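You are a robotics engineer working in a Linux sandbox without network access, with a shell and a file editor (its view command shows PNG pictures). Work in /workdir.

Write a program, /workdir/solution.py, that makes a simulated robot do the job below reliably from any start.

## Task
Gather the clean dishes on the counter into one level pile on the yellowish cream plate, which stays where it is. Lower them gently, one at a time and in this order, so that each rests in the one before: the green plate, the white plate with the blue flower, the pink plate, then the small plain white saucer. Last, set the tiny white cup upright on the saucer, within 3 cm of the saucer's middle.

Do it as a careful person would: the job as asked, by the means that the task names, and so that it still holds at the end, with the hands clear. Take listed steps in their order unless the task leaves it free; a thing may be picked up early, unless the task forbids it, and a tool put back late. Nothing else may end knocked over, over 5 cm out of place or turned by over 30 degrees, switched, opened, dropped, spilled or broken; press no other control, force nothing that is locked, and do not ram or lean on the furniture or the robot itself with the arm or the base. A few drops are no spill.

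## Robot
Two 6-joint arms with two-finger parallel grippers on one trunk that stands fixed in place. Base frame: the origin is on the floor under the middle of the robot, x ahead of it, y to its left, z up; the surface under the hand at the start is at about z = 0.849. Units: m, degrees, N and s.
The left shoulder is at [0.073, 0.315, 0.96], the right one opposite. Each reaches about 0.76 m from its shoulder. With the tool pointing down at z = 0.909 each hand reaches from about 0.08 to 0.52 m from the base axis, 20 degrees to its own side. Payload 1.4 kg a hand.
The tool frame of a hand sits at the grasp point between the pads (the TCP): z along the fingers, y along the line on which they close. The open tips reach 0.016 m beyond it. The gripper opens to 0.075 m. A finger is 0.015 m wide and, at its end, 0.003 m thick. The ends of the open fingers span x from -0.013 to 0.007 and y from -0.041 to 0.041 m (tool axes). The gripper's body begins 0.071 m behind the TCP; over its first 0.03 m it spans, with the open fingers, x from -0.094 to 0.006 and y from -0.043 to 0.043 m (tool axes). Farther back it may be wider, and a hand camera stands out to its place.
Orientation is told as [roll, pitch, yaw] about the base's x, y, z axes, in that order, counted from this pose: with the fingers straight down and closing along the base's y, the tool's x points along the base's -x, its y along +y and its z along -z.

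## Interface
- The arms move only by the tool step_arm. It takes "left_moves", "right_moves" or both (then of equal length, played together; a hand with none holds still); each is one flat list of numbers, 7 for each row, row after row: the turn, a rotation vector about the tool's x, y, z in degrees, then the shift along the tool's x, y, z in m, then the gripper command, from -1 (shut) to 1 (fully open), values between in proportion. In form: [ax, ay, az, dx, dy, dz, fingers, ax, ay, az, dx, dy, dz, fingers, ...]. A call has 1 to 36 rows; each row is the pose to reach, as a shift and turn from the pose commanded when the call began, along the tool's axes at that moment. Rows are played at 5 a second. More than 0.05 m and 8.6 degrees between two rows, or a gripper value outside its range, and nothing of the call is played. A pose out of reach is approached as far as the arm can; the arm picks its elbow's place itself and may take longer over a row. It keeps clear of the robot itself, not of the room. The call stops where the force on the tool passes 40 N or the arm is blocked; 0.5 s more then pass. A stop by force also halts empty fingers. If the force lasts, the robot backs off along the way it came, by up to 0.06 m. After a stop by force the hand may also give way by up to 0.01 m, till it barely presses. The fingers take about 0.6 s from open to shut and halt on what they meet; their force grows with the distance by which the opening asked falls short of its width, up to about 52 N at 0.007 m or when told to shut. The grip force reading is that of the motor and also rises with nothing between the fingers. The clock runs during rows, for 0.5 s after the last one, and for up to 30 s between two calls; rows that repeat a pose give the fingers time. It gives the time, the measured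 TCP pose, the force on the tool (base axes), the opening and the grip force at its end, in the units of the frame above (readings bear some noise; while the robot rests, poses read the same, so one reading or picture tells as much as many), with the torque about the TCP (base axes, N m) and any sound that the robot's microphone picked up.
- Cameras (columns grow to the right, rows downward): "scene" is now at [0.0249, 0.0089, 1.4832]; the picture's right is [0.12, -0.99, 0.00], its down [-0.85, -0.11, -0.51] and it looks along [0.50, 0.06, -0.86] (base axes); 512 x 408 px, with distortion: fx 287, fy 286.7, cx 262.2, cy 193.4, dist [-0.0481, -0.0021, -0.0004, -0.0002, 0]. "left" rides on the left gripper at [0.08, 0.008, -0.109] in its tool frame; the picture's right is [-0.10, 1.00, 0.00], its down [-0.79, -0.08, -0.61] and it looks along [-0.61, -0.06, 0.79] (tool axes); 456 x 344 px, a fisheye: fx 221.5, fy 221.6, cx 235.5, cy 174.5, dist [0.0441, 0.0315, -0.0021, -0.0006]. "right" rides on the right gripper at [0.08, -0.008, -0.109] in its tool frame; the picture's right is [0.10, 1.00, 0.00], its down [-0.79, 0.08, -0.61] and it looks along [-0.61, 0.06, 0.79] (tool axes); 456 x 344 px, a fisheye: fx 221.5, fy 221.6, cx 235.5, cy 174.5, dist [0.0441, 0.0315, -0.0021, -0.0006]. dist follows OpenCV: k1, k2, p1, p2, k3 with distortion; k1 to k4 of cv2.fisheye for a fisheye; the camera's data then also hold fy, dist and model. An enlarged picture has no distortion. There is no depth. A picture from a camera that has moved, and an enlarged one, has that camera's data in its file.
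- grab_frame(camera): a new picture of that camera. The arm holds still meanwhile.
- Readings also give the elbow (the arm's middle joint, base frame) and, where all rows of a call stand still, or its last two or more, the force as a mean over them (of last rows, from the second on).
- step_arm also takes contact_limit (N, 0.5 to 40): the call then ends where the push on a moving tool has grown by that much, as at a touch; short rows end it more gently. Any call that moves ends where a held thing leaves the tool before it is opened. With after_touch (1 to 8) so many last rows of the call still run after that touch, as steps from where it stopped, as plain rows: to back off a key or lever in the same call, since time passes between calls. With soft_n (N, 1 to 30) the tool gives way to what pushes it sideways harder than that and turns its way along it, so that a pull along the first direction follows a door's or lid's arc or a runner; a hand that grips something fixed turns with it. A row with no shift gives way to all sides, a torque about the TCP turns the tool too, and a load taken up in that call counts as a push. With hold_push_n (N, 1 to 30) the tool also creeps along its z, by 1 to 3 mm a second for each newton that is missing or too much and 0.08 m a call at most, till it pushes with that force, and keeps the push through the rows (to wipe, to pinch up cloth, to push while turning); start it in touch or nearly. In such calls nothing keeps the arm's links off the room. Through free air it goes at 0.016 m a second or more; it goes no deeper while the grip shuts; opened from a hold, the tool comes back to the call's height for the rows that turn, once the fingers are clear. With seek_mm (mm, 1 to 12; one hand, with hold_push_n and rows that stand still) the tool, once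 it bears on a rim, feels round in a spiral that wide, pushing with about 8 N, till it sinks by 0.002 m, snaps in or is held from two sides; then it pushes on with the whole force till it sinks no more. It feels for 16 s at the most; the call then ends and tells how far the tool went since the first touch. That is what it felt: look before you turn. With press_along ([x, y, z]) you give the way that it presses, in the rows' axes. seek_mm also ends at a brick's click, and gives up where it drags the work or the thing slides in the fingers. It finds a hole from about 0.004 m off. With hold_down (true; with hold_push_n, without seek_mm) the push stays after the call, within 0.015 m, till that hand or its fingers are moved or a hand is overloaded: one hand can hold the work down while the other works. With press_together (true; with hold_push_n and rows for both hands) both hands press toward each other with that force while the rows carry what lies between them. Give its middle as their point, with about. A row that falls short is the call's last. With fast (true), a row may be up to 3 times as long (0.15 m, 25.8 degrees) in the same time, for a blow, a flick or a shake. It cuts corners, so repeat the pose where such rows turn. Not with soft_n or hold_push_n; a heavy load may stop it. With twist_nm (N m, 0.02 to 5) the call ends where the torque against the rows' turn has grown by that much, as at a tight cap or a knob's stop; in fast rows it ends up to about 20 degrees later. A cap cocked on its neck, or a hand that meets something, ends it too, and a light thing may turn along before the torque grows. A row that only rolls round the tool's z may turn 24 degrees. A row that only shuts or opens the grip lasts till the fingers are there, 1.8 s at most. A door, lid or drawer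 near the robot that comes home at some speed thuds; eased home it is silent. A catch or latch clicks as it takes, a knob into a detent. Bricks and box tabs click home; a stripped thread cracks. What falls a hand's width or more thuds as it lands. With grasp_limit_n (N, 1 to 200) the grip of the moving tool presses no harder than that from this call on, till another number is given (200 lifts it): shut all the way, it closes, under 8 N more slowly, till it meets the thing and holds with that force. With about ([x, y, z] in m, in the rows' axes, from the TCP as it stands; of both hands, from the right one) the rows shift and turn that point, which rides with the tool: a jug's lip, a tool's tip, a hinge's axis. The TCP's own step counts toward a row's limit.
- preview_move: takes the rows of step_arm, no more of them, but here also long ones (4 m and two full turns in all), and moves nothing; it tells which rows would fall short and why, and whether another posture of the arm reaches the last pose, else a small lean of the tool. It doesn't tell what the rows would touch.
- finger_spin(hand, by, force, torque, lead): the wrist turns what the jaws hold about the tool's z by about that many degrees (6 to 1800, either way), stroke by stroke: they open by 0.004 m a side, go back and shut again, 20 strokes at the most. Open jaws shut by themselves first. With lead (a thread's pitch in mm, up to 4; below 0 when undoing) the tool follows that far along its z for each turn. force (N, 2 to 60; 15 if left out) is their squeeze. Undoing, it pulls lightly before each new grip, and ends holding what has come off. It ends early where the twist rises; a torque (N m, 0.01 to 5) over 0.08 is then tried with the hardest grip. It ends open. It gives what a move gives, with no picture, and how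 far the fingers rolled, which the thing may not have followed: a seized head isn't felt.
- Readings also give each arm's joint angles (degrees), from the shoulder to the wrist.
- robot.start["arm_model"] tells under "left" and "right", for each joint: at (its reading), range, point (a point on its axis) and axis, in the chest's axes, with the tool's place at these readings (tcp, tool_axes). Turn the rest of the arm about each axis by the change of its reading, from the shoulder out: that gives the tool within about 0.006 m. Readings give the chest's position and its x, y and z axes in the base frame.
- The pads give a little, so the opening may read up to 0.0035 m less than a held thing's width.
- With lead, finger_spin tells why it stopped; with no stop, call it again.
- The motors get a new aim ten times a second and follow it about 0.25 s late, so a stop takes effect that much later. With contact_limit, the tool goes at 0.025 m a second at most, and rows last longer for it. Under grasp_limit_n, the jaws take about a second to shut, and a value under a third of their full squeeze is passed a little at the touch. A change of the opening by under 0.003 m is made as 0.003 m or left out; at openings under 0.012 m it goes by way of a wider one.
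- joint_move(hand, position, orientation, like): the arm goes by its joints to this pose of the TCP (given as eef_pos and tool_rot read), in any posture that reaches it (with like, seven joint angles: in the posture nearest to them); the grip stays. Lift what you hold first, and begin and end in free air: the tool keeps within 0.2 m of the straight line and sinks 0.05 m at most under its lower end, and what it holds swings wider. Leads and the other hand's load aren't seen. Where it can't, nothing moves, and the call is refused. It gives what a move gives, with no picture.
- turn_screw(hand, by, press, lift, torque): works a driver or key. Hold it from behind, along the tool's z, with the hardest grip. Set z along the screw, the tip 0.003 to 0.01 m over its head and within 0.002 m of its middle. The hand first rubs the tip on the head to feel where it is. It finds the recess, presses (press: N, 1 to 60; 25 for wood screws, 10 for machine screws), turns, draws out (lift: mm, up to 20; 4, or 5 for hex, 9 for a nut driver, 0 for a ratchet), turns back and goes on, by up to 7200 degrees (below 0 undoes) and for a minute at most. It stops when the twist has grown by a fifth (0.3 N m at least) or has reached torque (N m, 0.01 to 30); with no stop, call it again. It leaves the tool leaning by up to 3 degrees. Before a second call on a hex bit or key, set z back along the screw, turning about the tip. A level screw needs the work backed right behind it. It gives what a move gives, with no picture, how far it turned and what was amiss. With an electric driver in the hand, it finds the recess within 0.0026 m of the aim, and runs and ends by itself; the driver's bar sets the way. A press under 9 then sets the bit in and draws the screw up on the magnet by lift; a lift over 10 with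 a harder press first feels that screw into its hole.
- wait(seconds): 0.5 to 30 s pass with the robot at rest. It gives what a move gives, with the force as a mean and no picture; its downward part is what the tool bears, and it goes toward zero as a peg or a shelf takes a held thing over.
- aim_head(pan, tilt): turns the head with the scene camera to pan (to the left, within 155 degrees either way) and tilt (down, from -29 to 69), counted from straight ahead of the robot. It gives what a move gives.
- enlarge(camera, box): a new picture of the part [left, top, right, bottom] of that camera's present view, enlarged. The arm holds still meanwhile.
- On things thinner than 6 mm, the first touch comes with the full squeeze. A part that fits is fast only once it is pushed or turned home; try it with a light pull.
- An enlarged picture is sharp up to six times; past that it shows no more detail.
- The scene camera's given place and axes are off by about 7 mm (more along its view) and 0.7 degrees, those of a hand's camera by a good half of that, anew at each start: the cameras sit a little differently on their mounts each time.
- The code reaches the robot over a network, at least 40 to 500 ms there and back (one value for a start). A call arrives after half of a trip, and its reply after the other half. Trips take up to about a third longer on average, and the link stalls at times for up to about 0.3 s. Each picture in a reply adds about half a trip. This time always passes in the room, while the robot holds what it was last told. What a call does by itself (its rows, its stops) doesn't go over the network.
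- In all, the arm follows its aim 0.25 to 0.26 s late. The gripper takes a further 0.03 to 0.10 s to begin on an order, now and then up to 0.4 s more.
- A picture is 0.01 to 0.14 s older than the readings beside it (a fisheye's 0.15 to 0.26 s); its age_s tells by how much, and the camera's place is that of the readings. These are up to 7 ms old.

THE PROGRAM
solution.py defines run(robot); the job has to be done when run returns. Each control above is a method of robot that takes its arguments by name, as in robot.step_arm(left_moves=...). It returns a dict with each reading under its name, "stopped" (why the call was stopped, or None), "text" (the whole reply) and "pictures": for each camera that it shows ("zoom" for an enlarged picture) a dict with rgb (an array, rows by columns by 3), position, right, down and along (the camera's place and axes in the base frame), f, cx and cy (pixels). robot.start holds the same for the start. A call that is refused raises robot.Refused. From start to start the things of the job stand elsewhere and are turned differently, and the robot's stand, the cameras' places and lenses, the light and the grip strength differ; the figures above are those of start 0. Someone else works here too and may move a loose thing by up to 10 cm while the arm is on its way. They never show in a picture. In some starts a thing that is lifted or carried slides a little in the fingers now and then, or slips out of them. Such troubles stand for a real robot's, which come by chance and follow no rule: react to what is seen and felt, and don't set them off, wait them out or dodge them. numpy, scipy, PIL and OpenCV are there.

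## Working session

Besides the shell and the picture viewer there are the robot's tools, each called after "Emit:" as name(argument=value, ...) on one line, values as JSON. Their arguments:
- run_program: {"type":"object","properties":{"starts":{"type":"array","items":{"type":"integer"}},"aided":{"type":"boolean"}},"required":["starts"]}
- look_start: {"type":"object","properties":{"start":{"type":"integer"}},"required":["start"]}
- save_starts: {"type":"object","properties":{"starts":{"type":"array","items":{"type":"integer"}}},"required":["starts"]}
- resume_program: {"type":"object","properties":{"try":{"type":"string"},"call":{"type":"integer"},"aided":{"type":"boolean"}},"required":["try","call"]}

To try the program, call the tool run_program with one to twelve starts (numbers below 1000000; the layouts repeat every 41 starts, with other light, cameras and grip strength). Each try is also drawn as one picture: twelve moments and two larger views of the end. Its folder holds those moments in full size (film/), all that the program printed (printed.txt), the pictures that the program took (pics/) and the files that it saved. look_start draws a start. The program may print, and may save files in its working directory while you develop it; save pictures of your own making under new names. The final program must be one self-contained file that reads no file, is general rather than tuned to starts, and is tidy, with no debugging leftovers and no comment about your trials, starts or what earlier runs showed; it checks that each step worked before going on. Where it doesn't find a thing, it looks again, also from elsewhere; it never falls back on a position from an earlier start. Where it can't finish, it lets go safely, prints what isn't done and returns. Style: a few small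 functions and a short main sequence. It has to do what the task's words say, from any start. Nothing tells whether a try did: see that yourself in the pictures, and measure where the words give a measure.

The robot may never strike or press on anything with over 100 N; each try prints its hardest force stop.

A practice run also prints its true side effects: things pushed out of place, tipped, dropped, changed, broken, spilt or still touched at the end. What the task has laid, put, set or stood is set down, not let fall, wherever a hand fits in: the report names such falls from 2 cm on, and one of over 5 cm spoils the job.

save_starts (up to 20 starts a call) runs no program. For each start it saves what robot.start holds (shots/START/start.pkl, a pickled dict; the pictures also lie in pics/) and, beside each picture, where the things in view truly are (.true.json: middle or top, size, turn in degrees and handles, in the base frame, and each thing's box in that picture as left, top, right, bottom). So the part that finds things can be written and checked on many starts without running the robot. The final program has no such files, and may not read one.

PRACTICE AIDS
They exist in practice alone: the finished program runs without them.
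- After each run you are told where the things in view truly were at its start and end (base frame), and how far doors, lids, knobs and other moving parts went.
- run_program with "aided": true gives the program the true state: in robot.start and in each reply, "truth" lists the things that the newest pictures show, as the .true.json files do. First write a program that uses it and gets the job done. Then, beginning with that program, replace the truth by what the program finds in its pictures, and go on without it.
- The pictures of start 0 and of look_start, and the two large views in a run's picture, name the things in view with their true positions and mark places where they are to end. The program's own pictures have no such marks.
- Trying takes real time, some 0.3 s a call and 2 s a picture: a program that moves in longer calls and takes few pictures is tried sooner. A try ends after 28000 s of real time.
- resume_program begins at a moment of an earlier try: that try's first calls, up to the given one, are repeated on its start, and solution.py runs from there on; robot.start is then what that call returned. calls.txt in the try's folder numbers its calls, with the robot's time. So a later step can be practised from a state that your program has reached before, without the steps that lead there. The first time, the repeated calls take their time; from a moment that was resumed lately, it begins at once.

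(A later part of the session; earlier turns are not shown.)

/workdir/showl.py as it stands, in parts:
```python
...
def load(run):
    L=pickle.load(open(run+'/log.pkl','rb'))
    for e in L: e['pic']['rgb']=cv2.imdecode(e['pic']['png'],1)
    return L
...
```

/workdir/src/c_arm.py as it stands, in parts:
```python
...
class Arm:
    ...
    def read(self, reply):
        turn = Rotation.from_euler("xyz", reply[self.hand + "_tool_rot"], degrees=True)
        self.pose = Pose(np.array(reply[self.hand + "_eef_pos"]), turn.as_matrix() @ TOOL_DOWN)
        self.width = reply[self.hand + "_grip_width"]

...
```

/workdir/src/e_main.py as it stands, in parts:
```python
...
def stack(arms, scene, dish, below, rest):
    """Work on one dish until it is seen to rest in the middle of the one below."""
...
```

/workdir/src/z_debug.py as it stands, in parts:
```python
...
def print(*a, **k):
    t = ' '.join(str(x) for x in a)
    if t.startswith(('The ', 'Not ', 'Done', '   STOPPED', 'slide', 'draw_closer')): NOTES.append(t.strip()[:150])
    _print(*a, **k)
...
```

View /workdir/runs/010_start8/film.png

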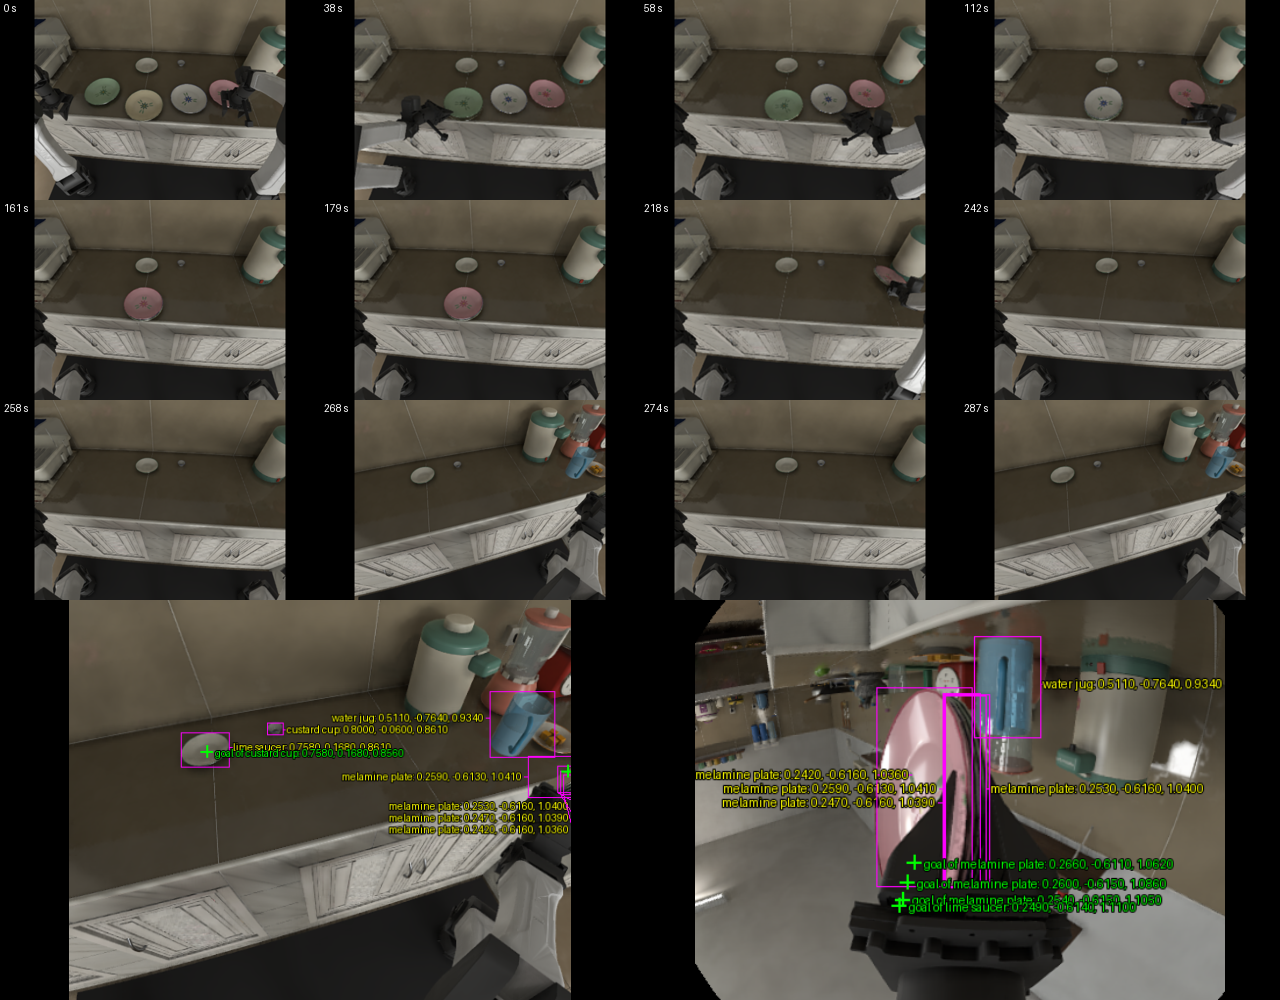

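```bash
cd /workdir && grep -v '^ *$' runs/010_start8/printed.txt | cut -c1-210 | sed -n '108,136p;155,191p'
```

```text
carry   [call 151, t 115]
      right at [ 480.6 -316.3  889.9] err [-0.8 -0.8 -2.1] pitch 32.9 w 0.0034
      right at [391.9  76.2 891.2] err [-0.   0.6 -0.8] pitch 29.4 w 0.0027
   #54 peep r97 S at [457.5 141.2 882.4] n [-2.2 -0.8] d [0. 0. 0.] seen 0.95   T: mel 444 144 912 t9 | mel 456 140 872 t2 | mel 447 137 866 t1 | mel 448 137 861 t0
lower_dish pink plate  [call 157, t 125]
   #55 find r97 S at [446.  143.8 921.3] n [ 3.7 -7.9] d [-11.5   2.6  -5.1] seen 0.80 x1 dt 0.008  T: mel 444 144 912 t9 | mel 456 140 872 t2 | mel 447 137 866 t1 | mel 448 137 861 t0
      right at [403.4  67.7 902.8] err [-0.9 -0.3 -1.1] pitch 38.4 w 0.0025
   #56 find r97 S at [458.1 144.3 913.1] n [5.3 4. ] d [ 1.4  3.4 -3.8] seen 0.90 x1 dt 0.018  T: mel 456 143 903 t7 | mel 456 140 872 t2 | mel 447 137 866 t1 | mel 448 137 861 t0
      right at [405.2  64.1 895.4] err [ 2.1 -0.4  3.1] pitch 36.9 w 0.0025
   #57 find r97 S at [460.5 140.3 908.3] n [3.2 3.9] d [ 0.9 -0.4  0.8] seen 0.86 x1 dt 0.015  T: mel 458 139 899 t5 | mel 456 140 872 t2 | mel 447 137 866 t1 | mel 448 137 861 t0
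      right at [403.8  65.6 887.6] err [1.8 0.6 2.6] pitch 37.3 w 0.0025
   #58 peek before fingers T: mel 459 139 891 t5 | mel 456 140 872 t2 | mel 447 137 866 t1 | mel 448 137 861 t0
      fingers 0.040 -> 0.0399 at [392.   60.8 911.4] [call 168]
   #59 peek after fingers T: mel 459 146 878 t4 | mel 456 140 872 t2 | mel 447 137 866 t1 | mel 448 137 861 t0
   #60 find r72 S at [757.2 168.  875.5] n [0.3 0.1] d [ 0.  0. -0.] seen 1.00 x1 dt 0.015  T: lim 758 168 861 t0
   #61 find r24 S at [799.3 -59.3 875.3] n [ 0.3 -0. ] d [ 0.3 -0.  -0.2] seen 0.97 x1 dt 0.007  T: cus 800 -60 861 t0
shortfall pink plate white plate  [call 176, t 142]
   #62 find r97 S at [461.1 146.7 887.3] n [-3.1 -2.7] d [ 3.6  5.5 -0.1] seen 0.73 x1 dt 0.003  T: mel 459 146 878 t4 | mel 456 140 872 t2 | mel 447 137 866 t1 | mel 448 137 861 t0
    SHIFT [-10.9  -9.5   0. ]
slide pink plate  [call 178, t 142]
   #63 find r97 H at [457.5 138.7 890. ] n [-4.  -0.9] d [-3.7 -8.   2.7] seen 0.81 x1  T: mel 459 146 878 t4 | mel 456 140 872 t2 | mel 447 137 866 t1 | mel 448 137 861 t0
      left at [450.5 141.7 891.5] err [ 0.5 -0.1 -1.4] pitch 59.9 w 0.0000
   #64 find r72 S at [757.  168.  875.7] n [0.3 0.1] d [-0.2 -0.   0.2] seen 1.00 x1 dt 0.015  T: lim 758 168 861 t0
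   #65 find r24 S at [799.2 -59.2 875.4] n [ 0.3 -0. ] d [-0.1  0.1  0.1] seen 0.97 x1 dt 0.008  T: cus 800 -60 861 t0
shortfall pink plate white plate  [call 194, t 161]
   #66 find r97 S at [453.3 140.2 883.9] n [-2.1 -1. ] d [-7.9 -6.5 -3.4] seen 0.91 x1 dt 0.007  T: mel 450 139 877 t1 | mel 451 136 871 t1 | mel 447 137 866 t1 | mel 448 137 861 t0
   #67 find r97 S NONE near [458. 141. 882.] best 0.90 x25 dt 0.259  T: mel 450 139 877 t1 | mel 451 136 871 t1 | mel 447 137 866 t1 | mel 448 137 861 t0
   #68 find r97 S NONE near [462. 144. 871.] best 0.86 x9 dt 0.260  T: mel 450 139 877 t1 | mel 451 136 871 t1 | mel 447 137 866 t1 | mel 448 137 861 t0
   #69 find r97 S NONE near [ 774. -573.  871.] best 0.51 x9 dt 0.040  T: 
   #88 find r97 S NONE near [303. 669. 871.] best 0.29 x9 dt 0.023  T: 
   #89 find r97 S NONE near [ 471. -756.  871.] best 0.20 x9 dt 0.135  T: wat 511 -764 934 t0
The pink plate: the white plate is not to be seen
   #90 find r72 S at [757.3 168.1 875.4] n [0.3 0.1] d [ 0.3  0.1 -0.3] seen 1.00 x1 dt 0.014  T: lim 758 168 861 t0
   #91 find r24 S at [799.3 -59.2 875.4] n [0.4 0. ] d [ 0.1  0.  -0.1] seen 0.98 x1 dt 0.007  T: cus 800 -60 861 t0
shortfall pink plate white plate  [call 228, t 179]
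   #92 find r97 S at [453.1 140.4 884.1] n [-2.2 -0.7] d [-0.2  0.2  0.2] seen 0.86 x1 dt 0.004  T: mel 450 139 877 t1 | mel 451 136 871 t1 | mel 447 137 866 t1 | mel 448 137 861 t0
   #93 find r97 S NONE near [458. 141. 882.] best 0.91 x25 dt 0.260  T: mel 450 139 877 t1 | mel 451 136 871 t1 | mel 447 137 866 t1 | mel 448 137 861 t0
   #94 find r97 S NONE near [462. 144. 871.] best 0.89 x9 dt 0.260  T: mel 450 139 877 t1 | mel 451 136 871 t1 | mel 447 137 866 t1 | mel 448 137 861 t0
   #95 find r97 S NONE near [ 777. -573.  871.] best 0.51 x9 dt 0.042  T: 
   #96 find r97 S at [ 729.  -534.5  883.4] n [-1.6  0.7] d [-12.   14.5  11.9] seen 0.51 x9 dt 0.047  T: 
    SHIFT [ 275.9 -674.9   -0. ]
plan pink plate  [call 235, t 179]
    ('right', Pinch(way=50, pitch=27, side=-1), Pinch(way=-10, pitch=23, side=-1))
pick pink plate  [call 236, t 179]
   #97 find r97 H at [470.2 126.8 849.9] n [0.6 5.9] d [ 17.1 -13.6 -34.2] seen 0.85 x4  T: mel 450 139 877 t1 | mel 451 136 871 t1 | mel 447 137 866 t1 | mel 448 137 861 t0
      right at [385.3  27.1 869.4] err [-0.1 -0.  -1.6] pitch 31.8 w 0.0300
   #98 find r97 H at [472.1 136.4 849.3] n [1.5 5.6] d [ 1.9  9.6 -0.6] seen 0.79 x1  T: mel 450 139 877 t1 | mel 451 136 871 t1 | mel 447 137 866 t1 | mel 448 137 861 t0
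      right at [386.7  33.2 871.9] err [0.3 1.3 1.2] pitch 31.7 w 0.0300
      right at [413.   63.7 859. ] err [-1.4 -1.  -2.7] pitch 32.4 w 0.0300
   #99 peek before fingers T: mel 450 139 877 t1 | mel 451 136 871 t1 | mel 447 137 866 t1 | mel 448 137 861 t0
      fingers 0.000 -> 0.0182 at [412.6  63.1 855.4] [call 251]
   #100 peek after fingers T: mel 452 140 877 t1 | mel 452 137 872 t1 | mel 449 138 866 t0 | mel 450 138 861 t0
carry   [call 252, t 206]
      right at [403.7  52.6 874.4] err [ -8.9 -10.5 -24.3] pitch 38.0 w 0.0181
      right at [ 611.8 -534.1  873.4] err [-25.8 -15.7 -25.3] pitch 34.7 w 0.0200
   #101 peep r97 S at [ 729.  -534.5  883.4] n [-1.6  0.7] d [0. 0. 0.] seen 0.66   T: 
back_off   [call 258, t 220]
carry   [call 258, t 220]
   STOPPED stopped in row 6 (right hand): the arm was blocked (hand on something outside); the commanded pose is now the measured one [call 259]
   TEXT ['stops so far: 1', 'stopped in row 6 (right hand): the arm was blocked (hand on something outside); the commanded pose is now the measured one']
   TEXT ['stops so far: 1']
   TEXT ['stops so far: 1']
   TEXT ['stops so far: 1']
The pink plate: stopped in row 6 (right hand): the arm was blocked (hand on something outside); the commanded pose is now the measured one
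   #102 find r72 S at [757.5 168.  875.3] n [0.3 0.1] d [ 0.1 -0.1 -0. ] seen 1.00 x1 dt 0.014  T: lim 758 168 861 t0
   #103 find r24 S at [799.2 -59.3 875.5] n [0.4 0. ] d [-0.1 -0.1  0.1] seen 0.98 x1 dt 0.008  T: cus 800 -60 861 t0
```

```bash
cd /workdir && for r in runs/009_* runs/010_*; do echo "$r: $(grep SUMMARY $r/printed.txt | cut -c1-420)"; done; grep -v '^ *$' runs/010_start4/printed.txt | cut -c1-200 | grep -n "cus \|^[a-zT]" | sed -n '1,200p' | cut -c1-170 | tail -60
```

```text
runs/009_start0: 
runs/009_start2: 
runs/009_start3: 
runs/009_start5: 
runs/010_start0: SUMMARY Done: the dishes are piled and the cup stands on the saucer.
runs/010_start10: SUMMARY Done: the dishes are piled and the cup stands on the saucer.
runs/010_start11: SUMMARY slide pink plate  [call 177, t 178] || Done: the dishes are piled and the cup stands on the saucer.
runs/010_start12: SUMMARY Done: the dishes are piled and the cup stands on the saucer.
runs/010_start13: SUMMARY slide saucer  [call 224, t 273] || Done: the dishes are piled and the cup stands on the saucer.
runs/010_start14: SUMMARY Done: the dishes are piled and the cup stands on the saucer.
runs/010_start15: SUMMARY Done: the dishes are piled and the cup stands on the saucer.
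runs/010_start16: SUMMARY Done: the dishes are piled and the cup stands on the saucer.
runs/010_start4: SUMMARY STOPPED stopped in row 10 (left hand): the held thing left the tool; the commanded pose is now the measured one [call 153] || The pink plate: stopped in row 10 (left hand): the held thing left the tool; the commanded pose is now the measured one || The cup: a dish is not where it was || The cup: no hand reaches it || The cup: no hand reaches it || The cup: no hand reaches it || The cup: no hand reaches it || 
runs/010_start6: SUMMARY STOPPED stopped in row 9 (left hand): the force on the tool passed its limit at 44 N (the readings are from after the stop); the commanded pose is now || The green plate: stopped in row 9 (left hand): the force on the tool passed its limit at 44 N (the readings are from after the stop); the commanded po || Done: the dishes are piled and the cup stands on the saucer.
runs/010_start7: SUMMARY Done: the dishes are piled and the cup stands on the saucer.
runs/010_start8: SUMMARY slide pink plate  [call 178, t 142] || The pink plate: the white plate is not to be seen || STOPPED stopped in row 6 (right hand): the arm was blocked (hand on something outside); the commanded pose is now the measured one [call 259] || The pink plate: stopped in row 6 (right hand): the arm was blocked (hand on something outside); the commanded pose is now the measured one || The pink plate: it is not to be s
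97:plan pink plate  [call 133, t 132]
99:pick pink plate  [call 134, t 132]
108:carry   [call 150, t 163]
112:back_off   [call 153, t 171]
116:The pink plate: stopped in row 10 (left hand): the held thing left the tool; the commanded pose is now the measured one
118:   #57 find r24 S at [769.2  94.3 874.5] n [0.5 0. ] d [-0.4 -0.   0.4] seen 0.88 x1 dt 0.010  T: cus 766 91 861 t0
119:shortfall pink plate white plate  [call 163, t 181]
124:plan pink plate  [call 168, t 181]
126:pick pink plate  [call 169, t 181]
135:carry   [call 183, t 205]
139:lower_dish pink plate  [call 189, t 217]
150:   #72 find r24 S at [769.4  94.3 874.4] n [0.5 0.1] d [ 0.2  0.  -0.1] seen 0.91 x1 dt 0.010  T: cus 766 91 861 t0
151:shortfall pink plate white plate  [call 206, t 235]
154:stack saucer pink plate  [call 208, t 235]
155:   #74 find r24 S at [769.4  94.3 874.4] n [0.5 0.1] d [-0. -0.  0.] seen 0.91 x1 dt 0.011  T: cus 766 91 861 t0
156:shortfall saucer pink plate  [call 210, t 235]
160:plan saucer  [call 214, t 235]
162:pick saucer  [call 215, t 235]
171:carry   [call 230, t 261]
175:lower_dish saucer  [call 236, t 273]
185:   #87 find r24 S at [769.2  94.3 874.5] n [0.4 0. ] d [-0.2 -0.   0.1] seen 0.89 x1 dt 0.009  T: cus 766 91 861 t0
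186:shortfall saucer pink plate  [call 252, t 292]
190:stack cup saucer  [call 256, t 292]
191:shortfall cup saucer  [call 256, t 292]
192:   #90 find r24 S at [769.2  94.3 874.5] n [0.5 0.1] d [-0.   0.   0.1] seen 0.92 x1 dt 0.009  T: cus 766 91 861 t0
195:plan cup  [call 260, t 292]
197:pick cup  [call 261, t 292]
198:   #92 find r24 H at [767.   89.1 880.3] n [-2.2 -1.5] d [-2.2 -5.1  5.8] seen 0.85 x1  T: cus 766 91 861 t0
200:   #93 find r24 H NONE near [767.  89. 880.] best 0.00 x1  T: cus 858 73 861 t0
201:back_off   [call 271, t 310]
205:The cup: a dish is not where it was
206:shortfall cup saucer  [call 278, t 323]
207:   #96 find r24 S NONE near [769.  94. 875.] best 0.34 x121 dt 0.130  T: cus 858 73 861 t0
210:   #99 find r24 S at [861.8  76.  873.9] n [-0.1 -0. ] d [ 3.8 -2.   1.9] seen 0.95 x1 dt 0.012  T: cus 858 73 861 t0
213:plan cup  [call 285, t 323]
214:The cup: no hand reaches it
215:shortfall cup saucer  [call 285, t 323]
216:   #101 find r24 S at [861.3  76.  874.2] n [-0.2 -0. ] d [-0.5 -0.   0.3] seen 0.94 x1 dt 0.008  T: cus 858 73 861 t0
219:plan cup  [call 289, t 323]
220:The cup: no hand reaches it
221:shortfall cup saucer  [call 289, t 323]
222:   #103 find r24 S at [861.4  76.  874.2] n [-0.2 -0. ] d [ 0.1  0.  -0.1] seen 0.95 x1 dt 0.011  T: cus 858 73 861 t0
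225:plan cup  [call 293, t 323]
226:The cup: no hand reaches it
227:shortfall cup saucer  [call 293, t 323]
228:   #105 find r24 S at [861.1  76.  874.4] n [-0.1 -0. ] d [-0.3 -0.   0.3] seen 0.95 x1 dt 0.010  T: cus 858 73 861 t0
231:plan cup  [call 297, t 323]
232:The cup: no hand reaches it
233:shortfall cup saucer  [call 297, t 323]
234:   #107 find r24 S at [861.5  76.  874.1] n [-0.2 -0. ] d [ 0.4  0.  -0.3] seen 0.95 x1 dt 0.009  T: cus 858 73 861 t0
237:plan cup  [call 301, t 323]
238:The cup: no hand reaches it
239:shortfall cup saucer  [call 301, t 323]
240:   #109 find r24 S at [861.4  76.  874.2] n [-0.2 -0. ] d [-0.1 -0.   0.1] seen 0.94 x1 dt 0.011  T: cus 858 73 861 t0
243:plan cup  [call 305, t 323]
244:The cup: no hand reaches it
245:shortfall cup saucer  [call 305, t 323]
246:   #111 find r24 S at [860.7  75.9 874.6] n [-0.1 -0. ] d [-0.6 -0.   0.5] seen 0.93 x1 dt 0.009  T: cus 858 73 861 t0
249:plan cup  [call 309, t 323]
250:The cup: no hand reaches it
```

```bash
cd /workdir && grep -v '^ *$' runs/010_start6/printed.txt | cut -c1-200 | sed -n '1,75p'
```

```text
mount [-3.   0.   2.7] [array([-3.4, -0.3,  0.9]), array([-3. ,  0.6,  3.7])]
mount [-2.4 -1.6 -3.5] [array([-3. , -1.7, -5. ]), array([-2. , -1. , -3.3])]
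   #0 find r97 S at [499.4 149.1 880.2] n [-0.5  0.3] d [-7.6 -3.9  8.7] seen 1.00 x1  T: mel 491 144 861 t0
   #1 find r97 S at [ 554.  -123.6  881.7] n [-0.5  0.2] d [-10.    2.4  10.2] seen 0.98 x1  T: mel 545 -129 861 t0
   #2 find r97 S at [ 476.  -442.2  883.1] n [-0.4 -0.1] d [-10.    7.8  11.6] seen 0.99 x1  T: mel 467 -448 861 t0
   #3 find r97 S at [466.  418.8 878.8] n [-0.5  0.4] d [-8.  -7.2  7.3] seen 0.90 x1  T: mel 458 414 861 t0
   #4 find r72 S at [763.5 296.7 885.7] n [-0.2  0.4] d [-16.5  -9.3  12.2] seen 1.00 x1  T: lim 757 292 861 t0
   #5 find r24 S at [ 739.9 -109.3  886.8] n [-0.1  0.2] d [-25.1   1.7  14.8] seen 0.93 x1  T: cus 732 -115 861 t0
scene mount [0.  0.  7.3] turn [0.24 0.43 0.  ] tints [[0.07, -0.2], [-0.12, -0.2], [0.03, -0.07], [0.26, 0.01], [0.02, -0.11], [0.03, -0.06]]
stack green plate cream plate  [call 13, t 10]
   #6 find r97 S at [ 552.7 -120.9  872. ] n [-0.  -0.1] d [-0.7  0.1  0.8] seen 0.96 x1 dt 0.004  T: mel 545 -129 861 t0
   #7 find r97 S at [ 475.2 -439.3  872.1] n [ 0.1 -0.4] d [-0.2  0.3  0.3] seen 0.93 x1 dt 0.002  T: mel 467 -448 861 t0
   #8 find r72 S at [763.8 299.9 874.6] n [0.2 0.2] d [ 0.9  0.6 -0.7] seen 1.00 x1 dt 0.014  T: lim 757 292 861 t0
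   #9 find r24 S at [ 739.3 -106.7  874.9] n [ 0.3 -0.1] d [-0.1  0.  -0. ] seen 0.96 x1 dt 0.014  T: cus 732 -115 861 t0
shortfall green plate cream plate  [call 21, t 10]
   #10 find r97 S at [465.2 421.4 871.4] n [0.  0.2] d [-0.1 -0.1  0.2] seen 0.86 x1 dt 0.005  T: mel 458 414 861 t0
   #11 find r97 S at [499.1 152.  870.8] n [-0.2  0.1] d [ 0.3  0.3 -0.3] seen 0.91 x1 dt 0.004  T: mel 491 144 861 t0
    SHIFT [  33.9 -269.4   -0. ]
plan green plate  [call 25, t 10]
    ('left', Pinch(way=-5, pitch=27, side=-1), Pinch(way=-25, pitch=23, side=-1))
pick green plate  [call 26, t 10]
   #12 find r97 H at [446.5 433.1 877.3] n [-0.7 -3.9] d [-18.7  11.7   6. ] seen 0.94 x1  T: mel 458 414 861 t0
      left at [315.  443.9 885.7] err [ 0.3 -0.1 -0.6] pitch 26.3 w 0.0306
   #13 find r97 H at [452.9 428.1 876.5] n [-1.4 -4.1] d [ 6.4 -5.  -0.8] seen 0.76 x1  T: mel 458 414 861 t0
      left at [317.5 441.7 884.8] err [-0.4  0.2 -1.1] pitch 26.7 w 0.0306
   STOPPED stopped in row 9 (left hand): the force on the tool passed its limit at 44 N (the readings are from after the stop); the commanded pose is now the measured one [call 37]
   TEXT ['stops so far: 1, the hardest at 44 N', 'stopped in row 9 (left hand): the force on the tool passed its limit at 44 N (the readings are from after the stop); the commanded pose is now the mea
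back_off   [call 37, t 35]
   #14 peek before fingers T: mel 458 414 861 t0
   TEXT ['stops so far: 1, the hardest at 44 N']
      fingers 0.020 -> 0.0205 at [340.  436.8 883.3] [call 39]
   #15 peek after fingers T: mel 458 414 861 t0
   TEXT ['stops so far: 1, the hardest at 44 N']
   TEXT ['stops so far: 1, the hardest at 44 N']
   TEXT ['stops so far: 1, the hardest at 44 N']
   TEXT ['stops so far: 1, the hardest at 44 N']
The green plate: stopped in row 9 (left hand): the force on the tool passed its limit at 44 N (the readings are from after the stop); the commanded pose is now the measured one
   #16 find r97 S at [ 552.7 -120.9  872. ] n [-0.  -0.1] d [ 0. -0. -0.] seen 0.96 x1 dt 0.005  T: mel 545 -129 861 t0
   #17 find r97 S at [ 475.3 -439.4  872.1] n [ 0.1 -0.3] d [ 0.1 -0.1 -0. ] seen 0.95 x1 dt 0.003  T: mel 467 -448 861 t0
   #18 find r72 S at [763.6 299.8 874.8] n [0.2 0.2] d [-0.2 -0.1  0.2] seen 1.00 x1 dt 0.015  T: lim 757 292 861 t0
   #19 find r24 S at [ 739.1 -106.6  875. ] n [ 0.4 -0. ] d [-0.1  0.   0.1] seen 0.95 x1 dt 0.014  T: cus 732 -115 861 t0
shortfall green plate cream plate  [call 52, t 46]
   #20 find r97 S at [465.2 421.4 871.3] n [0.  0.2] d [-0.  0. -0.] seen 0.85 x1 dt 0.011  T: mel 458 414 861 t0
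   #21 find r97 S at [499.1 152.  870.8] n [-0.1  0.1] d [ 0.  0. -0.] seen 0.91 x1 dt 0.004  T: mel 491 144 861 t0
    SHIFT [  33.9 -269.4   -0. ]
plan green plate  [call 56, t 46]
    ('left', Pinch(way=-5, pitch=27, side=-1), Pinch(way=-25, pitch=23, side=-1))
pick green plate  [call 57, t 46]
   TEXT ['stops so far: 1, the hardest at 44 N']
   TEXT ['stops so far: 1, the hardest at 44 N']
   TEXT ['stops so far: 1, the hardest at 44 N']
   #22 find r97 H at [446.5 433.7 877.2] n [-0.7 -3.9] d [-18.7  12.3   5.9] seen 0.95 x1  T: mel 458 414 861 t0
   TEXT ['stops so far: 1, the hardest at 44 N']
   TEXT ['stops so far: 1, the hardest at 44 N']
   TEXT ['stops so far: 1, the hardest at 44 N']
      left at [314.4 444.6 884.2] err [-0.3  0.  -2. ] pitch 26.8 w 0.0306
   #23 find r97 H at [451.2 429.  876.6] n [-1.3 -3.9] d [ 4.7 -4.7 -0.7] seen 0.76 x1  T: mel 458 414 861 t0
   TEXT ['stops so far: 1, the hardest at 44 N']
      left at [316.5 442.2 885.3] err [-0.6 -0.  -0.6] pitch 26.7 w 0.0306
   TEXT ['stops so far: 1, the hardest at 44 N']
   TEXT ['stops so far: 1, the hardest at 44 N']
      left at [361.4 440.  883.9] err [0.7 1.2 2.9] pitch 25.8 w 0.0302
   #24 peek before fingers T: mel 458 414 861 t0
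   TEXT ['stops so far: 1, the hardest at 44 N']
      fingers 0.000 -> 0.0029 at [364.4 439.7 883.1] [call 71]
   #25 peek after fingers T: mel 463 416 866 t6
carry   [call 72, t 70]
   TEXT ['stops so far: 1, the hardest at 44 N']
   TEXT ['stops so far: 1, the hardest at 44 N']
      left at [364.3 440.  922.7] err [-0.1  0.3 -3.4] pitch 26.5 w 0.0029
   TEXT ['stops so far: 1, the hardest at 44 N']
   TEXT ['stops so far: 1, the hardest at 44 N']
      left at [415.8 191.6 926.4] err [0.8 0.4 0.3] pitch 29.3 w 0.0029
   #26 peep r97 S at [499.1 152.  870.8] n [-0.1  0.1] d [0. 0. 0.] seen 0.99   T: mel 497 152 892 t11 | mel 491 144 861 t0
lower_dish green plate  [call 77, t 79]
```

```bash
cd /workdir && grep -v '^ *$' runs/010_start4/printed.txt | cut -c1-200 | sed -n '97,128p;195,205p'; grep -v '^ *$' runs/009_start2/printed.txt | cut -c1-200 | grep -A12 "^plan cup" | head -40
```

```text
plan pink plate  [call 133, t 132]
    ('left', Pinch(way=-55, pitch=27, side=-1), Pinch(way=-45, pitch=23, side=-1))
pick pink plate  [call 134, t 132]
   #50 find r97 H at [ 454.4 -335.9  885.9] n [-1.8  0.3] d [-10.4  -9.2  14. ] seen 0.91 x1  T: mel 460 -330 861 t0
      left at [ 379.7 -228.6  894.3] err [ 1.4 -1.   1.4] pitch 25.4 w 0.0295
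   #51 find r97 H at [ 452.  -337.3  886.8] n [-2.   1.4] d [-2.3 -1.4  0.9] seen 0.62 x1  T: mel 460 -330 861 t0
      left at [ 377.  -229.6  893.1] err [-0.1 -1.2 -0.2] pitch 25.7 w 0.0295
      left at [ 403.  -264.8  889.5] err [ 0.7 -0.6  0.5] pitch 25.7 w 0.0295
   #52 peek before fingers T: mel 460 -330 861 t0
      fingers 0.000 -> 0.0025 at [ 401.3 -263.9  886.1] [call 149]
   #53 peek after fingers T: mel 461 -332 862 t1
carry   [call 150, t 163]
      left at [ 401.5 -262.2  941.3] err [ 0.2  1.7 -4.4] pitch 27.5 w 0.0025
   STOPPED stopped in row 10 (left hand): the held thing left the tool; the commanded pose is now the measured one [call 153]
   TEXT ['stopped in row 10 (left hand): the held thing left the tool; the commanded pose is now the measured one']
back_off   [call 153, t 171]
   #54 peek before fingers T: mel 438 -177 861 t0
      fingers 0.020 -> 0.0201 at [388.6 -86.4 960. ] [call 155]
   #55 peek after fingers T: mel 438 -177 861 t0
The pink plate: stopped in row 10 (left hand): the held thing left the tool; the commanded pose is now the measured one
   #56 find r72 S at [691.6 341.6 874.6] n [0.4 0.2] d [ 0.2  0.1 -0.2] seen 1.00 x1 dt 0.032  T: lim 689 339 861 t0
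   #57 find r24 S at [769.2  94.3 874.5] n [0.5 0. ] d [-0.4 -0.   0.4] seen 0.88 x1 dt 0.010  T: cus 766 91 861 t0
shortfall pink plate white plate  [call 163, t 181]
   #58 find r97 S NONE near [ 465. -327.  872.] best 0.18 x25 dt 0.282  T: 
   #59 find r97 S at [ 442.3 -173.8  870.4] n [-0.7  0.1] d [ 1.3  0.2 -1.1] seen 0.89 x1 dt 0.003  T: mel 438 -177 861 t0
   #60 find r97 S at [423.5 149.  881.5] n [ 1.4 -0.3] d [ 0.1  0.  -0.1] seen 0.94 x1 dt 0.010  T: mel 419 146 871 t2 | mel 421 145 866 t1 | mel 423 145 861 t0
    SHIFT [-18.8 322.8   0. ]
plan pink plate  [call 168, t 181]
    ('left', Pinch(way=-40, pitch=27, side=-1), Pinch(way=-45, pitch=23, side=-1))
pick pink plate  [call 169, t 181]
   #61 find r97 H at [ 434.5 -182.5  881.1] n [-1.4  0.6] d [-7.9 -8.7 10.7] seen 0.90 x1  T: mel 438 -177 861 t0
      left at [332.8 -98.4 887.5] err [-0.3 -0.9 -0. ] pitch 25.6 w 0.0301
plan cup  [call 260, t 292]
    ('left', Pinch(way=-30, pitch=36, side=1), Pinch(way=-30, pitch=57, side=1))
pick cup  [call 261, t 292]
   #92 find r24 H at [767.   89.1 880.3] n [-2.2 -1.5] d [-2.2 -5.1  5.8] seen 0.85 x1  T: cus 766 91 861 t0
      left at [717.8 115.4 900.1] err [-0.4 -0.8 -2.1] pitch 34.7 w 0.0223
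   #93 find r24 H NONE near [767.  89. 880.] best 0.00 x1  T: cus 858 73 861 t0
back_off   [call 271, t 310]
   #94 peek before fingers T: 
      fingers 0.020 -> 0.0192 at [717.6 115.3 899.7] [call 273]
   #95 peek after fingers T: 
The cup: a dish is not where it was
plan cup  [call 222, t 180]
    ('left', Pinch(way=-15, pitch=21, side=-1), Pinch(way=-10, pitch=57, side=-1))
pick cup  [call 222, t 180]
   #81 find r24 H at [800.2  20.9 910.5] n [15.3  1.7] d [ 9.2 -6.6 34.8] seen 1.00 x30  T: cus 817 -12 861 t0
      left at [736.7  38.5 911.3] err [ -7.3   0.4 -27. ] pitch 36.2 w 0.0224
   #82 find r24 H NONE near [800.  21. 910.] best 0.17 x1  T: cus 817 -12 861 t0
back_off   [call 232, t 192]
   #83 peek before fingers T: cus 817 -12 861 t0
      fingers 0.020 -> 0.0196 at [739.   37.7 933. ] [call 234]
   #84 peek after fingers T: cus 817 -12 861 t0
The cup: a dish is not where it was
shortfall cup saucer  [call 239, t 201]
   #85 find r24 S at [815.3 -19.4 875.8] n [ 0.3 -0.1] d [ 24.4 -46.9   0.1] seen 0.93 x64 dt 0.008  T: cus 817 -12 861 t0
--
plan cup  [call 243, t 201]
The cup: no hand reaches it
shortfall cup saucer  [call 243, t 201]
   #87 find r24 S at [815.3 -19.5 875.7] n [ 0.4 -0.1] d [-0.  -0.1 -0.1] seen 0.92 x1 dt 0.006  T: cus 817 -12 861 t0
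   #88 find r72 S at [493.9 202.3 892.5] n [ 1.3 -0.6] d [ 0.  0. -0.] seen 0.99 x1 dt 0.013  T: lim 491 207 881 t1 | mel 487 208 876 t1 | mel 487 211 871 t2 | mel 488 210 866 t1 | mel 489 208 861 t0
    SHIFT [-321.4  221.8    0. ]
plan cup  [call 247, t 201]
The cup: no hand reaches it
shortfall cup saucer  [call 247, t 201]
   #89 find r24 S at [815.4 -19.5 875.6] n [ 0.4 -0. ] d [ 0.1 -0.  -0.1] seen 0.91 x1 dt 0.008  T: cus 817 -12 861 t0
   #90 find r72 S at [493.9 202.3 892.4] n [ 1.2 -0.6] d [ 0.  0. -0.] seen 1.00 x1 dt 0.012  T: lim 491 207 881 t1 | mel 487 208 876 t1 | mel 487 211 871 t2 | mel 488 210 866 t1 | mel 489 208 861 t0
    SHIFT [-321.5  221.8    0. ]
plan cup  [call 251, t 201]
The cup: no hand reaches it
shortfall cup saucer  [call 251, t 201]
   #91 find r24 S at [815.  -19.5 875.9] n [ 0.4 -0.1] d [-0.4  0.   0.3] seen 0.92 x1 dt 0.007  T: cus 817 -12 861 t0
   #92 find r72 S at [493.9 202.3 892.4] n [ 1.3 -0.6] d [-0. -0.  0.] seen 0.99 x1 dt 0.013  T: lim 491 207 881 t1 | mel 487 208 876 t1 | mel 487 211 871 t2 | mel 488 210 866 t1 | mel 489 208 861 t0
    SHIFT [-321.1  221.8    0. ]
plan cup  [call 255, t 201]
The cup: no hand reaches it
shortfall cup saucer  [call 255, t 201]
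   #93 find r24 S at [815.  -19.5 875.9] n [ 0.4 -0.1] d [-0.  0.  0.] seen 0.92 x1 dt 0.008  T: cus 817 -12 861 t0
   #94 find r72 S at [494.  202.3 892.4] n [ 1.2 -0.6] d [ 0.1  0.  -0.1] seen 0.99 x1 dt 0.013  T: lim 491 207 881 t1 | mel 487 208 876 t1 | mel 487 211 871 t2 | mel 488 210 866 t1 | mel 489 208 861 
    SHIFT [-321.   221.8    0. ]
plan cup  [call 259, t 201]
The cup: no hand reaches it
```

```bash
cd /workdir && cat t_plan.py; cat > t_far.py <<'EOF'
import json,glob,numpy as np
rng=np.random.default_rng(0)
D={'cus':[], 'lim':[]}
for n in range(41):
    f=glob.glob(f'shots/{n}/pics/*scene*.true.json')
    if not f: continue
    T=json.load(open(f[0]))
    T=T if isinstance(T,list) else T.get('things',T)
    for t in T:
        k=t['name'][:3]
        if k in D and 'size' in t and t['name'].endswith(('cup','saucer')): D[k].append(t['centre'][:2])
def dist(p): return np.minimum(np.hypot(p[...,0]-.06,p[...,1]-.3),np.hypot(p[...,0]-.06,p[...,1]+.3))
for k,v in D.items():
    v=np.array(v); print(k,len(v),'x',v[:,0].min(),v[:,0].max(),'dist',np.sort(dist(v)).round(3))
    a=rng.uniform(0,2*np.pi,(2000,len(v))); r=rng.uniform(.04,.1,a.shape)
    d=dist(v+np.stack([np.cos(a),np.sin(a)],-1)*r[...,None])
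    print([ (t,round(float((d>t).mean()),3)) for t in (.77,.78,.80,.815,.83,.85,.865)])
EOF
python3 t_far.py; ls shots/0/pics
```

```text
import glob
exec(''.join(open(f).read() for f in sorted(glob.glob('src/[a-e]_*.py'))))
import json,time,sys
for s in eval(sys.argv[1]):
    try: T=json.load(open(f'shots/{s}/pics/000_scene.true.json'))['things'][:6]
    except: continue
    sh=[PLATE]*4+[SAUCER,CUP]
    D=[Dish('',sh[i],Rim(np.r_[T[i]['centre'][:2],COUNTER+sh[i].height],UP,sh[i].radius),0) for i in (1,0,2,3,4,5)]
    out=[];t0=time.time()
    for k in range(1,6):
        pile=Rim(D[0].rim.centre+.005*(k-1)*UP,UP,D[k-1].shape.radius)
        try:
            h,a,b=plan(D[k],pile,[d.rim for d in D[k+1:]],np.array([.025,0,1.48]))[:3]
            g=a.around(D[k].rim,D[k].shape); goal=seat(D[k].shape,pile,b.way); g2=b.holding(goal,D[k].shape)
            out.append('%s%+d %4d/%d>%4d e%.1f,%.1f h%.2f'%(h[0],a.side,a.way,a.pitch,b.way,ease(h,[g],[d.rim for d in D[k+1:]]+[pile]),ease(h,[g2],[]),hidden(h,g2,goal,np.array([.025,0,1.48]))))
        except Trouble as e: out.append('XXXX')
    print('%2d'%s,' | '.join(out),'%.0fs'%(time.time()-t0))
cus 37 x 0.586 0.8 dist [0.554 0.561 0.58  0.607 0.608 0.621 0.638 0.645 0.649 0.651 0.673 0.682
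 0.684 0.69  0.691 0.691 0.695 0.695 0.697 0.699 0.7   0.704 0.707 0.712
 0.713 0.736 0.741 0.749 0.75  0.765 0.765 0.766 0.775 0.775 0.778 0.778
 0.779]
[(0.77, 0.172), (0.78, 0.141), (0.8, 0.091), (0.815, 0.061), (0.83, 0.034), (0.85, 0.011), (0.865, 0.003)]
lim 37 x 0.655 0.838 dist [0.6   0.602 0.607 0.62  0.621 0.627 0.63  0.631 0.632 0.633 0.638 0.646
 0.647 0.648 0.648 0.654 0.657 0.658 0.66  0.66  0.662 0.663 0.664 0.666
 0.677 0.68  0.682 0.685 0.69  0.695 0.697 0.703 0.708 0.71  0.711 0.713
 0.78 ]
[(0.77, 0.043), (0.78, 0.029), (0.8, 0.013), (0.815, 0.009), (0.83, 0.006), (0.85, 0.002), (0.865, 0.001)]
000_left.json
000_left.png
000_left.true.json
000_right.json
000_right.png
000_right.true.json
000_scene.json
000_scene.png
000_scene.true.json
```

```bash
cd /workdir && cat > t_land.py <<'EOF'
import sys,re,glob,numpy as np
for r in sorted(sum((glob.glob(f'runs/{p}*') for p in sys.argv[1:]),[])):
    L=open(r+'/printed.txt').read().split('\n')
    way=None; inl=False
    for i,l in enumerate(L):
        m=re.match(r"\s+\('(\w+)', Pinch\(way=(-?\d+).*Pinch\(way=(-?\d+)",l)
        if m: way=float(m[3]); hand=m[1]
        if l.startswith('lower_'): inl=True; name=l.split('  ')[0][6:]; pitch=None
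        if inl and ' pitch ' in l: pitch=float(l.split('pitch ')[1].split()[0])
        if inl and 'peek' in l:
            T=[t.split() for t in l.split('T: ')[1].split(' | ') if t.strip()]
            if len(T)<2: continue
            P=np.array([[float(x) for x in t[1:4]] for t in T]); w=np.radians(way); R=np.array([[np.cos(w),np.sin(w)],[-np.sin(w),np.cos(w)]])
            d=R@(P[0]-P[1])[:2]
            if 'before' in l: s='%-14s %-17s %s %4d p%.0f before %5.1f %5.1f dz %2.0f %s'%(r[5:],name,hand[0],way,pitch,*d,P[0,2]-P[1,2],T[0][4]); b=P[-1]
            else: print(s,' after %5.1f %5.1f dz %2.0f %s  base %5.1f %5.1f'%(*d,P[0,2]-P[1,2],T[0][4],*(R@(P[-1]-b)[:2])), '<<<' if np.hypot(*d)>7 else ''); inl=False
EOF
python3 t_land.py 010 | sort -k3,4 -s
```

```text
010_start10    cup               l  -10 p64 before  -2.5   2.6 dz  4 t2  after  -1.5   2.8 dz  4 t1  base   0.0   0.0 
010_start0     cup               l  -20 p64 before  -0.3   0.9 dz  4 t1  after  -0.3   0.9 dz  4 t2  base   0.0   0.0 
010_start16    cup               l  -20 p62 before   1.2   2.6 dz  3 t2  after   1.2   2.6 dz  3 t3  base   0.0   0.0 
010_start14    cup               l  -30 p61 before   2.6   1.5 dz  3 t1  after   3.5   2.0 dz  3 t1  base   0.0   0.0 
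010_start7     cup               l  -30 p62 before   3.1   0.6 dz  4 t4  after   3.6  -0.2 dz  3 t2  base   0.0   0.0 
010_start15    cup               r   35 p59 before   3.4   1.3 dz  4 t3  after   3.4   1.3 dz  3 t2  base   0.0   0.0 
010_start11    cup               r   40 p62 before  -0.9   2.1 dz  3 t2  after  -0.1   1.4 dz  3 t2  base   0.0   0.0 
010_start12    cup               r   40 p62 before  -0.1   1.4 dz  4 t2  after  -0.1   1.4 dz  4 t2  base   0.0   0.0 
010_start6     cup               r   50 p61 before  -1.4   0.1 dz  3 t1  after  -0.8  -0.6 dz  3 t1  base   0.0   0.0 
010_start13    cup               r   55 p59 before   3.0   0.9 dz  4 t2  after   3.0   0.9 dz  4 t1  base   0.0   0.0 
010_start0     dish green plate  l  -35 p33 before  -0.6   0.8 dz 14 t6  after  -0.9   3.0 dz  5 t1  base   1.4  -0.2 
010_start10    dish green plate  l  -40 p32 before   0.0   0.0 dz 14 t6  after  -2.1   0.9 dz  5 t1  base   0.0   0.0 
010_start11    dish green plate  l  -15 p37 before   0.7   1.2 dz 14 t6  after   0.4   2.2 dz  5 t1  base   1.9   0.5 
010_start12    dish green plate  l  -55 p34 before  -0.6  -0.8 dz 16 t6  after  -0.6  -0.8 dz  5 t0  base   1.4   0.2 
010_start13    dish green plate  l  -45 p34 before   0.0   1.4 dz 15 t6  after  -2.8   2.8 dz  5 t1  base   1.4  -0.0 
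010_start14    dish green plate  l  -45 p35 before  -1.4  -1.4 dz 15 t6  after  -1.4  -1.4 dz  5 t0  base   1.4  -0.0 
010_start15    dish green plate  r   50 p33 before   2.7  -1.7 dz 14 t5  after  -0.2  -2.8 dz  5 t1  base   2.1  -0.9 
010_start16    dish green plate  l  -25 p30 before  -1.3   0.5 dz 15 t6  after  -3.1   1.9 dz  5 t1  base   0.0   0.0 
010_start4     dish green plate  l  -45 p32 before  -2.1  -0.7 dz 14 t6  after  -1.4  -1.4 dz  5 t1  base   1.4  -0.0 
010_start6     dish green plate  l  -25 p27 before   0.0   0.0 dz 15 t6  after  -4.1  -3.0 dz  5 t2  base   0.0   0.0 
010_start7     dish green plate  l  -50 p36 before  -1.4  -0.1 dz 14 t6  after  -0.9   2.1 dz  5 t1  base   2.2  -0.5 
010_start8     dish green plate  l  -35 p30 before   0.0   0.0 dz 14 t6  after  -2.5  -1.7 dz  5 t1  base   0.0   0.0 
010_start0     dish pink plate   l  -45 p34 before   0.0   0.0 dz 15 t6  after  -0.7  -3.5 dz  5 t2  base  -0.7   0.7 
010_start10    dish pink plate   l  -50 p33 before   1.0   4.3 dz 15 t6  after   4.0   3.2 dz  5 t1  base  -0.8   0.6 
010_start11    dish pink plate   r   45 p37 before   1.4   0.0 dz 16 t6  after   2.1  -0.7 dz  5 t3  base   0.0   0.0 
010_start12    dish pink plate   r   45 p36 before   0.7  -0.7 dz 16 t6  after   4.2  -2.8 dz  6 t2  base   0.0   0.0 
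010_start13    dish pink plate   l  -45 p34 before   0.7   0.7 dz 14 t6  after   0.0   1.4 dz  5 t2  base  -0.7  -0.7 
010_start14    dish pink plate   l  -45 p34 before   0.7   0.7 dz 14 t6  after   2.1  -2.1 dz  5 t1  base   0.0   0.0 
010_start15    dish pink plate   r   30 p34 before   2.7   0.7 dz 17 t5  after   1.7  -1.0 dz  6 t2  base   0.0   0.0 
010_start16    dish pink plate   l  -45 p30 before   0.0   0.0 dz 15 t6  after  -0.7  -2.1 dz  5 t3  base  -1.4   0.0 
010_start4     dish pink plate   l  -45 p33 before   0.0   0.0 dz 15 t6  after   2.1  -3.5 dz  6 t2  base   0.0   0.0 
010_start6     dish pink plate   r   35 p33 before   0.2  -1.4 dz 15 t5  after   0.2  -1.4 dz  6 t1  base   0.0   0.0 
010_start7     dish pink plate   r   45 p31 before  -0.7  -7.8 dz 16 t5  after   0.7  -6.4 dz  6 t1  base   0.0   0.0 
010_start8     dish pink plate   r   45 p37 before   1.4  -2.8 dz 19 t5  after   6.4   2.1 dz  6 t4  base   0.0   0.0 
010_start0     dish saucer       l  -50 p36 before   0.8  -0.6 dz  9 t5  after   1.4   0.1 dz  5 t2  base   0.0   0.0 
010_start10    dish saucer       l  -45 p36 before   2.1   0.7 dz  9 t4  after   2.8  -0.0 dz  5 t1  base   0.0   0.0 
010_start11    dish saucer       l  -30 p39 before  -2.5  -3.7 dz 15 t5  after   5.1  -2.8 dz  5 t2  base   0.0   0.0 
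010_start12    dish saucer       l  -35 p39 before  -1.9  -2.5 dz 10 t5  after   5.3  -2.4 dz  5 t2  base   0.0   0.0 
010_start13    dish saucer       l  -55 p36 before  -1.1  10.6 dz  7 t5  after  -2.0  11.1 dz  5 t1  base   0.0   0.0 <<<
010_start14    dish saucer       l  -55 p38 before  -0.3  -2.2 dz  9 t5  after   1.9  -2.5 dz  5 t1  base   0.0   0.0 
010_start15    dish saucer       l  -30 p35 before  -1.4   0.4 dz 10 t5  after   0.5  -0.9 dz  5 t2  base   0.0   0.0 
010_start16    dish saucer       l  -10 p34 before   0.0   0.0 dz  8 t5  after   3.1  -0.5 dz  5 t3  base   0.0   0.0 
010_start4     dish saucer       l  -30 p35 before  -2.1  -2.4 dz  9 t5  after   0.6  -3.1 dz  5 t2  base   0.0   0.0 
010_start6     dish saucer       l  -20 p32 before  -0.3   0.9 dz  9 t5  after   1.3  -0.6 dz  5 t1  base   0.0   0.0 
010_start7     dish saucer       l  -55 p39 before   0.0   0.0 dz  8 t5  after   5.0   0.2 dz  4 t1  base   0.0   0.0 
010_start0     dish white plate  r   55 p29 before   1.6   1.1 dz 15 t5  after  -3.6  -0.1 dz  5 t1  base   0.0   0.0 
010_start10    dish white plate  l  -40 p34 before   0.0   0.0 dz 14 t6  after   1.9  -2.3 dz  5 t1  base  -1.4   0.1 
010_start11    dish white plate  r   45 p36 before   2.1  -0.7 dz 15 t5  after   1.4   1.4 dz  5 t2  base   0.0   0.0 
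010_start12    dish white plate  r   45 p35 before  -0.7  -0.7 dz 14 t6  after   1.4  -1.4 dz  5 t1  base   0.0   0.0 
010_start13    dish white plate  r   60 p33 before   0.5  -0.9 dz 16 t5  after   0.9   0.5 dz  5 t1  base   0.0   0.0 
010_start14    dish white plate  r   60 p35 before   1.0  -1.7 dz 15 t5  after   2.4  -2.1 dz  6 t1  base   0.0   0.0 
010_start15    dish white plate  r   45 p33 before  -2.1   0.7 dz 15 t6  after   2.1  -0.7 dz  6 t2  base   0.0   0.0 
010_start16    dish white plate  l  -45 p31 before   0.7   0.7 dz 13 t6  after  -2.1  -0.7 dz  5 t2  base   0.0   0.0 
010_start4     dish white plate  l   -5 p32 before   0.0   0.0 dz 13 t6  after  -2.1   0.8 dz  5 t2  base   0.0   0.0 
010_start6     dish white plate  r   50 p33 before  -1.7  -2.7 dz 14 t6  after   2.4  -4.5 dz  6 t1  base   0.0   0.0 
010_start7     dish white plate  r   60 p31 before   0.5  -0.9 dz 15 t5  after  -1.2  -1.9 dz  5 t1  base   0.0   0.0 
010_start8     dish white plate  r   45 p39 before   0.7  -2.1 dz 13 t6  after   8.5  -4.2 dz  6 t2  base   0.0   0.0 <<<
```

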